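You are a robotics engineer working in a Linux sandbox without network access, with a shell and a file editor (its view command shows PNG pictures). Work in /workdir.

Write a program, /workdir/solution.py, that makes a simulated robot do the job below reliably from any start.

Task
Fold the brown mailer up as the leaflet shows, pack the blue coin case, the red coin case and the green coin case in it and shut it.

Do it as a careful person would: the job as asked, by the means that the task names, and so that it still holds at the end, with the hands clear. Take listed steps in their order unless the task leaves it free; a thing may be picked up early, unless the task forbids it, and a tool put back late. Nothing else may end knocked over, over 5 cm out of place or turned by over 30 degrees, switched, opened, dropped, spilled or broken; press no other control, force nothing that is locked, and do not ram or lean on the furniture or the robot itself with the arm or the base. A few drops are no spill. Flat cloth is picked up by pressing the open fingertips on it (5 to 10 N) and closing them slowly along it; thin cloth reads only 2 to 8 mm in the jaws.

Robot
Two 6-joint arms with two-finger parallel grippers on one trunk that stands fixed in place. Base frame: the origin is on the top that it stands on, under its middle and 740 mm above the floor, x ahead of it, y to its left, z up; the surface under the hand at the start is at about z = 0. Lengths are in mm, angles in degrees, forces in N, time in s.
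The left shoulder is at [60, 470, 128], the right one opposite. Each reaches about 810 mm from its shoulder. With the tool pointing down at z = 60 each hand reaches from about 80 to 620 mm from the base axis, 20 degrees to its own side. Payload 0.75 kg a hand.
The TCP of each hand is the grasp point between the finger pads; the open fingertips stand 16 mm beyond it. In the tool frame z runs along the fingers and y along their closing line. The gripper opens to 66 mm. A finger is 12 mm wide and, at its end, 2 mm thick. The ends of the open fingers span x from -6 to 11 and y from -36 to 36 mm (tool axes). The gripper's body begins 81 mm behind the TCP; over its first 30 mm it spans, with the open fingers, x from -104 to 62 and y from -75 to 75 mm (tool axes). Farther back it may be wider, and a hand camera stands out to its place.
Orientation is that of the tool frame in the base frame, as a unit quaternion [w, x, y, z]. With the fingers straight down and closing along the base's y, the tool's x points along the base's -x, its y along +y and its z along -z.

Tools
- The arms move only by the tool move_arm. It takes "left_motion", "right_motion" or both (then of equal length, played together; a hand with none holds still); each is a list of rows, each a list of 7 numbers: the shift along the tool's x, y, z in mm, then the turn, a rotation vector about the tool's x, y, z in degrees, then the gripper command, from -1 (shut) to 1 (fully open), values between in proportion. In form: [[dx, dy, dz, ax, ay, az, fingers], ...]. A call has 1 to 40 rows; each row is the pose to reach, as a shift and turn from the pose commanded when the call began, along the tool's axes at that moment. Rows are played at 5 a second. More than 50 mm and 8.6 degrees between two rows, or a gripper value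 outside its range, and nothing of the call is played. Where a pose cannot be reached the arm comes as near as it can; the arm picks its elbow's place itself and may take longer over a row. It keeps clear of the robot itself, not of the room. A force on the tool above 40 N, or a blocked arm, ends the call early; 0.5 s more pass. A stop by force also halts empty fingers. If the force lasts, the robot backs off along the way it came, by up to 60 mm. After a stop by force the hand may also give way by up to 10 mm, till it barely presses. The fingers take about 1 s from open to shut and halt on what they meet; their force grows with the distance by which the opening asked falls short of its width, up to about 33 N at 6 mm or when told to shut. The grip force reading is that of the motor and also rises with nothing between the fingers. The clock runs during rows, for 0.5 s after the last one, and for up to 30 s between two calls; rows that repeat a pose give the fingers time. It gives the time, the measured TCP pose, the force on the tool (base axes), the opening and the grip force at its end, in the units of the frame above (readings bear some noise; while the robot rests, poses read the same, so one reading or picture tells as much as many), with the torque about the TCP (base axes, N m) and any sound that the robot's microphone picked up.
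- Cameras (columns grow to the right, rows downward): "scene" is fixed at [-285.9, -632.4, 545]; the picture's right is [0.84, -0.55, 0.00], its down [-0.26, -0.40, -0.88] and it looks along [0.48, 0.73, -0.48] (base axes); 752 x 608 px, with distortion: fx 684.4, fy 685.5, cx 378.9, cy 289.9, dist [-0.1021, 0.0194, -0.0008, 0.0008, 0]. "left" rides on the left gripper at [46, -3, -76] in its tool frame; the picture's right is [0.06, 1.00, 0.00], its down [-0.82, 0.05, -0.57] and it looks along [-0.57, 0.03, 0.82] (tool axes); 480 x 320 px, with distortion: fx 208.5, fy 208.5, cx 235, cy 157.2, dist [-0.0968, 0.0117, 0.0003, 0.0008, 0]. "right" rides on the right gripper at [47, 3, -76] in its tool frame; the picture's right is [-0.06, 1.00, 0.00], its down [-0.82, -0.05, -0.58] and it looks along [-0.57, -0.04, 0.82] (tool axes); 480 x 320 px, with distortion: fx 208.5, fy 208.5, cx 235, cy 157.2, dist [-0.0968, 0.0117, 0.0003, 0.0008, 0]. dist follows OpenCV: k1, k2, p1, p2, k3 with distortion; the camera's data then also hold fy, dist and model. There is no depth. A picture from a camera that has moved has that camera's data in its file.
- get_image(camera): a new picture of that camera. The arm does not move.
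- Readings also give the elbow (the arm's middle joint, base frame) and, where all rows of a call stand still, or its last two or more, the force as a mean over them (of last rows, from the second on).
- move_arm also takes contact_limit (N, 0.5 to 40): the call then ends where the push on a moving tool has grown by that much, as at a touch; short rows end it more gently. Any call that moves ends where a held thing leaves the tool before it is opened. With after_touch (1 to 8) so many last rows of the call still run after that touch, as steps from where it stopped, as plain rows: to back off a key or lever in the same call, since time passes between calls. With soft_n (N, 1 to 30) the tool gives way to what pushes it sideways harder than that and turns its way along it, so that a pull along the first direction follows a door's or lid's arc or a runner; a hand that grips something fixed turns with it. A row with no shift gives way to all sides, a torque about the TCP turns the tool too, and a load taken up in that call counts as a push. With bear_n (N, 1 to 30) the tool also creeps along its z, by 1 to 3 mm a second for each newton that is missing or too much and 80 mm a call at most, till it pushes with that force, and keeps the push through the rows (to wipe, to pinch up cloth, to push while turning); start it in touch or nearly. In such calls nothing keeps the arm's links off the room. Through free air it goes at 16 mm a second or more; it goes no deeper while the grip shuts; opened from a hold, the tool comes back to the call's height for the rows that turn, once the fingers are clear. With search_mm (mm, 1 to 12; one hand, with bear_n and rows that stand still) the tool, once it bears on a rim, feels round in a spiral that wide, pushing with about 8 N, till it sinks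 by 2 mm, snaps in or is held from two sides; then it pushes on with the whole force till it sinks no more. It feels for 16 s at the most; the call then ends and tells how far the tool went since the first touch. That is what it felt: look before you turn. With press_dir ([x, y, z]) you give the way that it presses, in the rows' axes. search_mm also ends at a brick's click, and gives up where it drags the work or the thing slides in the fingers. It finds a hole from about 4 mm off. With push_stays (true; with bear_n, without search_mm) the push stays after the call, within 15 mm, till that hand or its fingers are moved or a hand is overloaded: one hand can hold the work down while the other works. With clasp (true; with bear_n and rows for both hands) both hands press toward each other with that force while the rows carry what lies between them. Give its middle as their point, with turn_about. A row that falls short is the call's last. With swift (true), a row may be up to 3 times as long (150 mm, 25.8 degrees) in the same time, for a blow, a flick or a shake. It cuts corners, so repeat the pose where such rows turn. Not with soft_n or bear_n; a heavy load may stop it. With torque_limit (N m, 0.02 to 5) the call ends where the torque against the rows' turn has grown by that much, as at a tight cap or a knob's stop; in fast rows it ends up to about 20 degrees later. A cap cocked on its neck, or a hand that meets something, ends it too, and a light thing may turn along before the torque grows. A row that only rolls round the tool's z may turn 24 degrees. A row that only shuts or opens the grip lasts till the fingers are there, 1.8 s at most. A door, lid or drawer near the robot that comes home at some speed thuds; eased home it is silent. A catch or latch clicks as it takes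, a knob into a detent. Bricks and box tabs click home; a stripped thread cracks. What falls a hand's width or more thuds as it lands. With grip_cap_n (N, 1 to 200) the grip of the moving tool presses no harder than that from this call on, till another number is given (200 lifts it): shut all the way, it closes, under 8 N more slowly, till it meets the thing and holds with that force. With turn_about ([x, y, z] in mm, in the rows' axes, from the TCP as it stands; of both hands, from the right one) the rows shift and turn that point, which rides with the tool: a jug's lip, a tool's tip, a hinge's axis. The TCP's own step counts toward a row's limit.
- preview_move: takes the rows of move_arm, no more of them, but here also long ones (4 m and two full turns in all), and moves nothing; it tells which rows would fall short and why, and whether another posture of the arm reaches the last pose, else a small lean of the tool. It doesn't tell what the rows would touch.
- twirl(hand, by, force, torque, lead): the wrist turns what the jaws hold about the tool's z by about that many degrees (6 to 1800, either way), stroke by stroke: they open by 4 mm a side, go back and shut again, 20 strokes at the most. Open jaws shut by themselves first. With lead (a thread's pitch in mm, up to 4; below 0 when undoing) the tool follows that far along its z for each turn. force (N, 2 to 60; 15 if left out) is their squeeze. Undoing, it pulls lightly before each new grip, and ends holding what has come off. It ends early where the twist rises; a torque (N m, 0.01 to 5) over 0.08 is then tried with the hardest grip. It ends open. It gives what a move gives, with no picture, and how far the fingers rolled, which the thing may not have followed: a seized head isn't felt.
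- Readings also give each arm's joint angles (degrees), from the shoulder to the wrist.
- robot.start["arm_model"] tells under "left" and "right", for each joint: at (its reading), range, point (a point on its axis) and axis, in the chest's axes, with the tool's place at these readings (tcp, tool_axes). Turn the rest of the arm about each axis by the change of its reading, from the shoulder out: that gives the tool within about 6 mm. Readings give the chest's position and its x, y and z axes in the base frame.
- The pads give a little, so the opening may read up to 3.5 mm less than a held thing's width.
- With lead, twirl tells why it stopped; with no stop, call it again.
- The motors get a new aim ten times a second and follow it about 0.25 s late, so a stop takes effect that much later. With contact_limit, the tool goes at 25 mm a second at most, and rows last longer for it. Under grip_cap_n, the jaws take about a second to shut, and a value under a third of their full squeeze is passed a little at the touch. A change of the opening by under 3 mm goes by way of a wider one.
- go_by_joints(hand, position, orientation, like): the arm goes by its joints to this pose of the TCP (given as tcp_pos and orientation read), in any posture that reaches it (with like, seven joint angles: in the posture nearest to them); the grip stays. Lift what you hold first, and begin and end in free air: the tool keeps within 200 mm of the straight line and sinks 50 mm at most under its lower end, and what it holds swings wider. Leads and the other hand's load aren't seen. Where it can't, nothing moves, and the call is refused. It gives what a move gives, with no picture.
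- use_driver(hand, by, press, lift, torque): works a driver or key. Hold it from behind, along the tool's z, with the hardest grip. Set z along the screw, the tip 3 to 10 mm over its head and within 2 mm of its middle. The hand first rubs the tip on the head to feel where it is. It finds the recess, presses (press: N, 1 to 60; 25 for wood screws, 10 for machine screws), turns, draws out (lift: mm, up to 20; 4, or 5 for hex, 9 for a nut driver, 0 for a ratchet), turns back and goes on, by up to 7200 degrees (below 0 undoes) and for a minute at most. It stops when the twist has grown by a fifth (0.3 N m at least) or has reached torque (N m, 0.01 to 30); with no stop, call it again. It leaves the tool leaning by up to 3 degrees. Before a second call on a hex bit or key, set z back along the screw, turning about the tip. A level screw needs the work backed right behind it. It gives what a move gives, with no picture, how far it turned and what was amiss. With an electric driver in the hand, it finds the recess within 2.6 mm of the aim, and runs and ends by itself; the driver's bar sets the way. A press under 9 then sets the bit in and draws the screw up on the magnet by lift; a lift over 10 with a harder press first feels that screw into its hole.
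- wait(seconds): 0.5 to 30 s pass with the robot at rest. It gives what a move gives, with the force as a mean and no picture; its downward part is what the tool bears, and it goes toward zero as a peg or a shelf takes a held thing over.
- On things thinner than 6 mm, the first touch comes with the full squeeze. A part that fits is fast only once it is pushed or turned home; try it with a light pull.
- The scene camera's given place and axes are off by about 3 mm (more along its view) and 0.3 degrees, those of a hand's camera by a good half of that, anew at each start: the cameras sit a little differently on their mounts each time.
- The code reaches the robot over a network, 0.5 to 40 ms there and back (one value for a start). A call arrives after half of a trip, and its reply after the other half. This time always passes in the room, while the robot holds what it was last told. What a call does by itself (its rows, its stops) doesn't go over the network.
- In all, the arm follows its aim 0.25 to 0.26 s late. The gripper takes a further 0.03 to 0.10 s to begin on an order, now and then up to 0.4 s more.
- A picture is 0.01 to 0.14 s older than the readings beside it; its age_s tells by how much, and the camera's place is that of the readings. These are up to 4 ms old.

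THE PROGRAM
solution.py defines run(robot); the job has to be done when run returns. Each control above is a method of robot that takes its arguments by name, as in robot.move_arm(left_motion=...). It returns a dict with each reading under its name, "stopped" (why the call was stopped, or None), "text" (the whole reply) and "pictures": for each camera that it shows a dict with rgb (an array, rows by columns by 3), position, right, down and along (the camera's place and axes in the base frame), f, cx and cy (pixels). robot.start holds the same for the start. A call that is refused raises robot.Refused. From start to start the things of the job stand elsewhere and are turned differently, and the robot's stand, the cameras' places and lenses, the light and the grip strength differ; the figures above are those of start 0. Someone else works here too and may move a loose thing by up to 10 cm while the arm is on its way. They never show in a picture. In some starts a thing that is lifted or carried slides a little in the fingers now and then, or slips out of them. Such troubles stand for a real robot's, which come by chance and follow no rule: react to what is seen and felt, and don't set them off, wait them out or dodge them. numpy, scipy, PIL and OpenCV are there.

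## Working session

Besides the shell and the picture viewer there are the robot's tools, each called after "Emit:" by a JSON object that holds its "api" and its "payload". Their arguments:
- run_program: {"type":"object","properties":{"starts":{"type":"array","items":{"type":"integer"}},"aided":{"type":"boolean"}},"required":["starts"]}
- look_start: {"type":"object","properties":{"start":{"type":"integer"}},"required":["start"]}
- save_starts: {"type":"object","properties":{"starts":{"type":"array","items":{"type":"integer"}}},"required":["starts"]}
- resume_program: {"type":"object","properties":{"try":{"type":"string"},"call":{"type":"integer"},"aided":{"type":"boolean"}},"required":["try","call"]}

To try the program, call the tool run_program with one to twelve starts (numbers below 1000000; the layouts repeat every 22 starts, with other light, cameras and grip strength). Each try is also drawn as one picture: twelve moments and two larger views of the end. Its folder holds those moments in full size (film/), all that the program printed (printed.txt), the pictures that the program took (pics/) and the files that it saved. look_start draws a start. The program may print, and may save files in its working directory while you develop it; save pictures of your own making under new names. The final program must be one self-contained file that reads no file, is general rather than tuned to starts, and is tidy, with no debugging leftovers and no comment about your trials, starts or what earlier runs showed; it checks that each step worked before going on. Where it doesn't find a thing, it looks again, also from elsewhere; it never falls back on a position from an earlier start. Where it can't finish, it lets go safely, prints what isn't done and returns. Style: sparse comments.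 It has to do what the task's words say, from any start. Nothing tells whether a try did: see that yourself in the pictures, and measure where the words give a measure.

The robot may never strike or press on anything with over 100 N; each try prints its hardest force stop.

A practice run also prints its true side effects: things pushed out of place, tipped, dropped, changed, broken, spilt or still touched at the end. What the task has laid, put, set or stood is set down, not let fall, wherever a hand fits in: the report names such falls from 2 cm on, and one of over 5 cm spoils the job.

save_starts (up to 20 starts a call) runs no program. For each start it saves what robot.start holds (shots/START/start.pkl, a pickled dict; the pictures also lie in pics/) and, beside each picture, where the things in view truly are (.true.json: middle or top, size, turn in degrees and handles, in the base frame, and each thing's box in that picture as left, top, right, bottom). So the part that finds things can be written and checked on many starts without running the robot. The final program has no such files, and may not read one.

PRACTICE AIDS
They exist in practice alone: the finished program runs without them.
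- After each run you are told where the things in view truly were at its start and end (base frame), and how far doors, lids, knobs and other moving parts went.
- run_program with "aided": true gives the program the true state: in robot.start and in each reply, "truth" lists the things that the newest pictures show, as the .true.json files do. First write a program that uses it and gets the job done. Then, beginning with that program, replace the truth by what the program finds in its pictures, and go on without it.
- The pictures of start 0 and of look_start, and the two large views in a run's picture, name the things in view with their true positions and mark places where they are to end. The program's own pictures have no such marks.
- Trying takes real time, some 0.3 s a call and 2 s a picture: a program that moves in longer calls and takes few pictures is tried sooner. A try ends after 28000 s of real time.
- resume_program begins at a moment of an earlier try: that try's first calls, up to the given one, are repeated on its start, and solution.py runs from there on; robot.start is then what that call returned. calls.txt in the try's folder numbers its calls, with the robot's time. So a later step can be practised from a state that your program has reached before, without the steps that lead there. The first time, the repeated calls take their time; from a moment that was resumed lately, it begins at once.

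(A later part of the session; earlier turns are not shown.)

```bash
cd /workdir; sed -n '/== right_wall/,$p' runs/052_start1/notes.txt | cut -c1-210
```

```text
== right_wall 137 201.9 417
[139] side_wall<right_wall [133 170 49] d[-7.6 1.1 0.6] q=142/0.65 
[142] lifted [133 170 49] d[-7.6 -0.9 -0.4] tilt 5 Louter=3 Ltop=2 | l miss[0.3 0.1 0.4] F[-4 -3 -3] g1.9 | r miss[-0.6 -1.4 -0.1] F[2 0 2] g60.5
[145] side_wall<right_wall [134 172 49] d[-7.5 0.4 -0.2] Louter=1 Rinner=5 Router=10 Rtop=5 q=140/0.60 
[148] need<side_wall<right_wall [134 172 49] d[-7 1.3 0.1] Rbe=89!84 Router=85 Rtop=7 q=192/0.67  38 19 17
[150] rolled [134 172 49] d[-7 1.3 0.1] Rbe=92 Rinner=12 Router=91 Rtop=72 | l miss[0.4 0.6 -0.5] F[5 5 9] g1.9 | r miss[-0.3 -2.2 -5.7] F[5 1 4] g27.4
[152] astride [134 172 49] d[-7 1.3 0.1] Rbe=88 Rinner=9 Router=84 Rtop=77 | l miss[0.3 0.4 -0.3] F[4 5 9] g1.9 | r miss[-1 0.7 0.1] F[11 9 1] g60.0
[154] half down [134 172 49] d[-7 1.3 0.1] Rfe=93 Rinner=41 Router=88 Rtop=91 | l miss[0.3 0.2 -0.3] F[3 4 8] g1.9 | r miss[-0.3 0.7 1.7] F[-12 -6 1] g41.7
[157] squeezed [134 172 49] d[-8 2.3 0.1] Rbe=90 Rfe=90 Rinner=112 Router=90 Rtop=68 | l miss[0.1 -0.4 -0.2] F[4 3 9] g1.9 | r miss[0.3 1.5 8.2] F[4 4 2] g9.6
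   # 159 heard: click, click
[160] rocked [134 172 49] d[-8 2.3 0.1] Rinner=101 Rtop=80 | l miss[-0.1 -0.6 -0.3] F[1 3 7] g1.9 | r miss[0.2 2.2 6.8] F[-11 -10 9] g10.6
[164] need<click_home<right_wall [134 170 49] d[-8 0.4 -0.1] q=97/0.64  17 10 7
== left_hold 164 229.1 497
[172] take_side<left_hold [135 170 49] d[-7.9 -0.2 0 ] q=43/0.69 
== left_ears 174 242.6 521
[177] push<fold_till<ear<left_ears [102 153 63] d[-7.6 1.8 0.5] q=44/0.61 
[180] back ear held [102 153 63] d[-11.6 2.8 0.5] Lbe=154 | l miss[-3.3 0.8 -0.4] F[4 2 1] g0.0 | r miss[-1.9 -5.5 -0.2] F[1 -2 6] g8.1
[183] fold_till<ear<left_ears [106 151 64] d[-7.8 0.8 0.5] Lbe=87 Rinner=102!99 | r miss[-2 -5.5 -0.2] F[-0 -2 5] g8.1 q=129/0.68  22 10 17
[185] push<fold_till<ear<left_ears [107 151 63] d[-7.4 1.2 0.5] Rinner=102!98 | r miss[-1.9 -5.5 -0.2] F[2 -1 4] g8.1 q=129/0.72 
[188] front ear held [107 151 63] d[-7.4 1.2 0.5] Lfe=163 | l miss[2.3 0.1 -0 ] F[-4 1 -3] g0.0 | r miss[-2 -5.4 -0.2] F[0 -2 6] g8.1
[191] fold_till<ear<left_ears [107 151 63] d[-7.5 1.2 0.5] Lfe=94 Rinner=102!98 | r miss[-2 -5.3 -0.2] F[0 -1 4] g8.1 q=171/0.64  28 25 24
== left_wall 191 269.2 589
[193] side_wall<left_wall [106 151 63] d[-7.5 1 0.3] Rinner=102!99 | r miss[-2 -5.3 -0.2] F[0 -1 5] g8.1 q=158/0.65 
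[196] lifted [106 151 63] d[-2.5 0 -1.7] tilt 5 | l miss[0.3 -1.1 -0.2] F[-2 1 3] g60.0 | r miss[-1.2 -0.6 -2.1] F[10 3 -2] g8.1
[199] side_wall<left_wall [104 153 64] d[-6.9 0.9 0 ] Lfe=93!96 Linner=3 Louter=8 Ltop=4 Rinner=102!99 q=170/0.65 
[202] need<side_wall<left_wall [104 153 64] d[-7.1 0.5 -0.2] tilt 1 Lfe=93!96 Linner=6!13 Louter=85!80 Ltop=7!12 q=162/0.64  26 13 17
[204] rolled [104 153 64] d[-7.1 0.5 -0.2] Lbe=91 Linner=13 Louter=90 Ltop=66 | l miss[-1.3 0.7 0.9] F[5 2 3] g28.1 | r miss[-0.1 -1.6 -0.1] F[-6 -3 10] g8.1
[206] astride [104 153 64] d[-7.1 0.5 -0.2] Lbe=88 Linner=10 Louter=82 Ltop=80 | l miss[0.5 -0.5 0.4] F[-7 -3 2] g60.0 | r miss[0.1 -1.5 -0.1] F[-6 -3 10] g8.1
[208] half down [104 153 64] d[-7.1 0.5 -0.2] Linner=40 Louter=89 Ltop=93 | l miss[1 -0.6 1.1] F[-6 -1 2] g41.8 | r miss[0.2 -1.3 -0.1] F[-5 -3 11] g8.1
[211] squeezed [104 153 64] d[-7.1 0.5 -0.2] Lbe=90 Lfe=90 Linner=106 Louter=90 Ltop=74 | l miss[-0.5 -1.2 4 ] F[-0 -2 21] g10.3 | r miss[0.2 -1.5 -0.2] F[-4 -3 10] g8.1
   # 213 heard: click, click
[214] rocked [104 153 64] d[-7.1 0.5 -0.2] Linner=100 Ltop=81 | l miss[-1 -1.2 1.6] F[8 4 10] g11.6 | r miss[0.3 -1.4 -0.2] F[-5 -2 11] g8.1
[218] need<click_home<left_wall [104 154 64] d[-7.1 0.8 0.1] q=54/0.68  11 5 -2
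== to_packing 218 295.1 670
[225] to_packing [137 125 61] d[-7.3 -1.1 0 ] q=196/0.70 
== pack_blue 226 304.9 692
[229]   case blue [ 172.5 -275.5   47. ] ([169.0, -271.0, 12.0], 46.0)
[231]   case blue [ 159.  -270.5   45. ] ([169.0, -271.0, 12.0], 46.0) 0.92 0.56
[234] holding blue [137 125 61] d[-7.3 -1.1 0 ] | r miss[-1.1 0.9 -1 ] F[3 0 7] g44.8
[237] over box [137 125 61] d[-7.3 -1.1 0 ] blue[-9 27 83 0 0] | r miss[-1.5 0.5 0.1] F[-14 -8 -2] g44.8
[242] pack<pack_blue [136 125 61] d[-7.7 0 0.1] blue[-6 26 11 1 0] q=110/0.75 
== pack_red 242 332.8 743
[245]   case red [ 101.5 -209.    37. ] ([111.0, -208.0, 12.0], 38.0)
[247]   case red [ 102.5 -207.5   38. ] ([111.0, -208.0, 12.0], 38.0) 0.98 0.57
[250] holding red [136 125 61] d[-7.7 0 0.1] | r miss[-0.7 1.1 -0.3] F[2 0 8] g42.5
[253] over box [136 125 61] d[-7.7 0 0.1] red[-8 -29 83 0 1] | l miss[-0.2 -0.4 4.1] F[-0 -1 -0] g33.8 | r miss[-1.7 -2 0.4] F[-14 -6 -2] g42.5
[258] pack<pack_red [136 125 61] d[-8.1 0.2 0 ] blue[-5 32 11 -1 0] red[-5 -28 11 0 0] | l miss[-0.1 -0.4 4.2] F[-1 0 0] g33.8 q=109/0.73 
== pack_green 258 360.7 795
[261]   case green [  41.5 -145.5   52. ] ([54.0, -146.0, 12.0], 49.0)
[263]   case green [  45. -144.   49.] ([54.0, -146.0, 12.0], 49.0) 0.92 0.64
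[266] holding green [136 125 61] d[-8.1 0.2 0 ] | l miss[0.1 -0.2 4.5] F[-1 -0 0] g33.8 | r miss[-1.1 -1 -0.1] F[0 1 9] g42.7
[268] over box [136 125 61] d[-8.1 0.2 0 ] green[-1 -0 82 0 0] | l miss[0.1 -0.2 4.5] F[-1 0 0] g33.8 | r miss[-0.9 -1 0.3] F[-14 -6 -3] g42.7
[273] pack<pack_green [136 125 61] d[-8.2 0.2 0.1] green[1 -0 27 0 0] | l miss[0.2 -0.2 4.6] F[-0 1 1] g33.8 q=111/0.73 
== to_lid 273 383.1 836
[278] take_side<to_lid [136 125 61] d[-8.9 0.4 0.2] | l miss[0.2 -0.2 4.6] F[0 0 -0] g33.8 q=36/0.77 
== left_wing 280 392.9 856
[283] wing<left_wing [215 147 3] d[-7.7 -0.7 0.3] Rtop=78 q=75/0.71 
[285] wing 90 [215 147 3] d[-5.7 -0.7 -0.7] Lwing=94 lid=11 | l miss[-1.2 1.3 -1.2] F[5 2 -2] g59.9 | r miss[-0.5 -0.2 0 ] F[-1 -0 11] g8.0
[288] wing held [215 147 3] d[-6.7 -0.7 0.3] back=88 Lwing=172 lid=2 | l miss[-0.3 -1.1 -0.4] F[-4 3 1] g9.7 | r miss[-0.2 -0.3 0 ] F[-2 1 10] g8.0
[291] need<wing<left_wing [214 147 4] d[-7.6 -1.3 0.9] Lwing=100!95 lid=6 q=80/0.66  14 12 12
== right_wing 291 410.6 900
[297] take_side<right_wing [215 147 3] d[-7.7 -0.7 0.4] Lwing=100!95 Rinner=102 q=51/0.74 
[302] wing<right_wing [215 148 3] d[-7.8 0.5 0.2] Lwing=100!95 q=88/0.63 
[304] wing 90 [215 148 3] d[-6.8 0.5 1.2] Rinner=100 Rwing=88 | l miss[0.7 1.9 -0.2] F[-4 3 15] g8.3 | r miss[0.2 -1.3 -0.4] F[-3 -9 2] g60.0
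[307] wing held [215 148 3] d[-7.8 0.5 0.2] Rwing=170 | l miss[1.1 2 -0.1] F[-2 3 15] g8.3 | r miss[3.3 -1.1 -0.7] F[-3 -7 2] g10.0
[310] need<wing<right_wing [215 149 3] d[-7.8 1.6 -0 ] Lwing=100!96 Rwing=98 q=78/0.68  14 12 9
== to_closing 310 440.2 970
[315] to_closing [192 126 -19] d[-7.4 0.5 0.6] Lwing=100!96 q=81/0.68 
[317] backstop [192 126 -19] d[-8.4 0.5 0.6] | l miss[-0.6 1.9 -0.2] F[-3 2 14] g8.3 | r miss[-0.4 -0.6 0.6] F[5 14 -4] g50.1
== tuck 319 453.2 1000
[321] tuck [191 126 -19] d[-6.9 -0.2 -0.1] Lwing=100!96 q=90/0.64 
[326] tuck held [191 126 -19] d[-8.9 3.8 -1.1] tuck=96 | l miss[-1.2 -1.1 0.4] F[-2 4 4] g2.2 | r miss[0.2 -0.7 5 ] F[5 12 -2] g50.0
[329] need<tuck [192 124 -19] d[-7 2.4 -0.7] Lwing=100!96 lid=7 tuck=53 | r miss[-0.5 -0.7 5.5] F[3 10 -2] g49.8 q=105/0.70  22 14 11
== close 329 470.4 1036
[331] close [191 124 -18] d[-7.8 2.4 0.1] Lwing=100!96 | r miss[-0.6 -0.6 6.3] F[2 7 -2] g49.8 q=53/0.70 
[333] closing 1 [191 124 -18] lid=25 tuck=80 | l miss[-0.9 -0 3.4] F[6 -5 4] g49.9 | r miss[-0.7 -0.6 6.8] F[2 8 -1] g50.0
[335] closing 2 [191 124 -18] lid=49 tuck=92 | l miss[-2.1 0.2 2.5] F[1 -4 4] g50.0 | r miss[-0.7 -0.6 6.9] F[3 7 -1] g50.1
[337] closing 3 [191 124 -18] lid=68 tuck=89 | l miss[-2.5 -1.4 1 ] F[-5 -1 7] g50.0 | r miss[2.2 -0.5 7.2] F[4 6 -2] g50.1
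[339] closing 4 [191 124 -18] back=90 front=91 lid=79 tuck=82 | l miss[-1.4 -0.6 -1.2] F[-2 2 4] g49.9 | r miss[3.3 -0.8 7.1] F[4 5 -2] g50.1
== press_lid 339 481.1 1066
[342] pressed [191 124 -18] lid=86 tuck=46 | l miss[1.3 -1.7 3 ] F[-6 7 8] g64.4 | r miss[0.8 -0.9 8.1] F[2 5 -2] g50.1
[349] need<press_lid [195 120 -20] front=91!87 Lwing=100!90 lid=53 Rwing=98!90 tuck=49!90 | l miss[1.6 -0.6 4.6] F[0 -1 -2] g64.4 | r miss[0.4 1.9 5.3] F[1 6 -4] g50.1 q=153/0.66  8 22 6
ERROR Stuck('the lid crease did not fold') press_lid:1323 need:787
[352] error [195 120 -20] d[-8.5 1.9 0 ] | l miss[1.6 -0.6 4.6] F[0 -1 -2] g64.4 | r miss[0.4 1.9 5.3] F[1 6 -4] g50.1
```

```bash
cd /workdir && for n in 2 8 10; do echo "# $n"; sed -n '/== to_lid/,$p' runs/052_start$n/notes.txt | cut -c1-170; done; echo "# 5"; cut -c1-200 runs/052_start5/notes.txt | tail -18; echo "# 7"; sed -n '/== free_of/,/== front_wall/p' runs/052_start7/notes.txt | cut -c1-200
```

```text
# 2
== to_lid 271 381.9 838
[276] take_side<to_lid [143 126 61] d[-5.3 -3 0.6] Rbe=90!94 Rinner=101!98 | l miss[2.1 -1.2 6.5] F[-0 0 0] g33.7 q=42/0.76 
== left_wing 278 391.9 859
[281] wing<left_wing [220 149 3] d[-2.8 -3.1 0.2] Rinner=101!97 q=81/0.69 
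[283] wing 90 [220 149 3] d[-0.8 -3.1 -0.8] Lwing=92 lid=11 | l miss[-0.2 1.1 0.1] F[7 1 -2] g59.9 | r miss[-1.7 0.2 0.5] F[-1 -3 9] g8.3
[286] wing held [220 149 3] d[-1.8 -3.1 0.2] back=88 Lwing=171 lid=5 | l miss[1 -0.6 -0.4] F[-4 4 1] g9.9 | r miss[-1.4 0.1 0.5] F[-1 -1 12] g8.2
[289] need<wing<left_wing [219 149 4] d[-3.7 -2.9 0.5] Linner=97!100 Lwing=100!43 Ltop=82!78 Rbe=90!94 Rinner=101!97 q=98/0.66  16 17 15
ERROR Stuck('the left wing crease did not fold') left_wing:1258 wing:1254 need:787
[292] error [219 149 4] d[-3.7 -2.9 0.5] | l miss[-0 -0.5 0.1] F[-1 -2 -5] g52.2 | r miss[-1.4 0.2 0.5] F[-2 -3 11] g8.2
# 8
== to_lid 271 373.6 831
[276] take_side<to_lid [145 126 60] d[-0.9 0.4 0.4] Rbe=90!92 Rinner=102!98 Rtop=78!81 | l miss[0.3 -0.5 6 ] F[-0 0 1] g34.2 q=35/0.74 
== left_wing 278 383.1 850
[281] wing<left_wing [224 149 3] d[-0.9 1.1 -0.7] Rfe=90!92 Rinner=102!98 Rtop=78!81 green[-3 2 27 89 0] q=79/0.62 
[283] wing 90 [224 149 3] d[2.1 0.1 -1.7] Linner=97 Lwing=93 Ltop=82 lid=13 green[-2 2 27 -90 0] | l miss[-1.3 1.1 -0.1] F[5 2 -2] g59.8 | r miss[-1.5 -0.3 -0.1] F[-0 -3 
[286] wing held [224 149 3] d[-0.9 0.1 0.3] back=89 Lwing=172 lid=3 | l miss[-0.2 -0.6 0.6] F[-4 2 1] g9.4 | r miss[-1.2 -0.5 -0.1] F[-0 -4 10] g8.3
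[289] need<wing<left_wing [223 149 4] d[-1.5 -0.3 0.7] back=89!86 Linner=97!100 Lwing=100!42 Ltop=82!79 lid=6 Rbe=90!92 Rfe=90!92 Rinner=102!97 Rtop=78!81 q=88/0.62  11 1
ERROR Stuck('the left wing crease did not fold') left_wing:1258 wing:1254 need:787
[292] error [223 149 4] d[-1.5 -0.3 0.7] | l miss[0.7 0.3 0.9] F[1 -2 -5] g52.6 | r miss[-1.2 -0.5 -0.1] F[-0 -3 11] g8.3
# 10
== to_lid 271 379.6 850
[276] take_side<to_lid [147 127 61] d[-2.2 1.8 0.6] | l miss[1.8 -0.7 5.9] F[0 0 1] g34.5 q=37/0.75 
== left_wing 278 389.3 870
[281] wing<left_wing [225 149 4] d[-1.7 2 0.7] q=86/0.65 
[283] wing 90 [225 149 4] d[0.3 1 -0.3] Linner=98 Lwing=94 lid=12 | l miss[-1.7 0.7 -1.2] F[7 0 -2] g59.5 | r miss[-0.8 0.2 -0 ] F[-1 -1 11] g8.2
[286] wing held [225 149 4] d[-0.7 1 0.7] back=88 Lwing=170 lid=4 | l miss[0.9 0.1 -0.6] F[-5 2 1] g10.4 | r miss[-0.6 0 -0 ] F[-1 -1 11] g8.2
[289] need<wing<left_wing [224 149 4] d[-2.2 0.8 1 ] Lwing=99!48 lid=6 q=88/0.65  15 15 11
ERROR Stuck('the left wing crease did not fold') left_wing:1258 wing:1254 need:787
[292] error [224 149 4] d[-2.2 0.8 1 ] | l miss[0.5 -0.6 0.3] F[1 -2 -6] g52.6 | r miss[-0.6 0.1 -0 ] F[-2 -2 11] g8.2
# 5
[11] survey [125 246 4] d[-0.7 -3.8 0.4] q=155/0.63 
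[13] survey [126 246 5] d[0.3 -3.9 1 ] q=206/0.64 
      edge -63.5 cloth -10.733333333333333 [-0.9  0.1 -0.1  2.2 -0.2  1.6] [ 0.3 -0.2 -0.2  0.2 -1.2 -0.2]
== free_of_cloth 13 23.0 44
      touch left -0.6 -2.5 [-0.4  0.8  7.5]
      touch right 4.1 2.0 [0.8 2.3 7.6]
      weak (115, np.float64(0.3119857401124494))
[29] free_of_cloth [53 248 2] d[-9.5 -4.2 -0.4] | r miss[22 -6.2 -0.2] F[10 15 11] g0.0 q=128/0.59 
      weak (141, np.float64(0.44864279560640535))
[33] free_of_cloth [52 255 0] d[-10 -3.9 0.5] | r miss[18.5 -4.9 -0.5] F[5 4 6] g0.0 q=123/0.60 
[35] free_of_cloth [17 264 -3] d[-44.2 0.5 -2.5] | r miss[20.9 -1 -1 ] F[ 8 -13 13] g0.0 q=126/0.48 
== lay_out 40 50.7 197
      weak (154, np.float64(0.29295754952678127))
[44] lay_out [58 259 -3] d[-0.8 -5.3 0.5] q=366/0.59  43 -11 -32 -42 -49 44 41 -19 -17 -44 44 38 30 39 -45
      touch left 2.3 2.0 [-0.9  0.4  9.4]
   # 48 left hand out of reach, approached as far as the arm can: row 1 (row 1: the arm would meet the robot's body; short by 7.0 mm and 1.0 degrees)
ERROR Stuck('out of reach') lay_out:904 hold:812 press:654 bear:659 follow:627 play:690
[51] error [58 259 -3] d[-1.8 -4.3 0.5] | l miss[0 0 0] F[-3 2 18] g0.1 | r miss[-2.9 -2.5 0.2] F[2 3 -0] g64.2
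# 7
== free_of_cloth 13 22.1 41
      touch left -2.8 -4.0 [ 2.7 -3.  11.5]
      touch right -1.0 -1.0 [1.5 4.8 7.1]
      weak (51, np.float64(0.23248464865281437))
[32] free_of_cloth [52 165 3] d[-8.8 -5.9 -0.2] | r miss[27.9 -5.4 0.3] F[ 7 -14 18] g0.2 q=172/0.58 
[34] free_of_cloth [27 185 -7] d[-4.4 -20.3 0.9] | r miss[28.3 -0.3 0.9] F[10 -17 19] g0.2 q=45/0.71 
== lay_out 39 50.0 195
[41] lay_out [26 207 -11] d[-1.5 -2.4 0.5] q=179/0.65 
== front_wall 41 54.0 202
```

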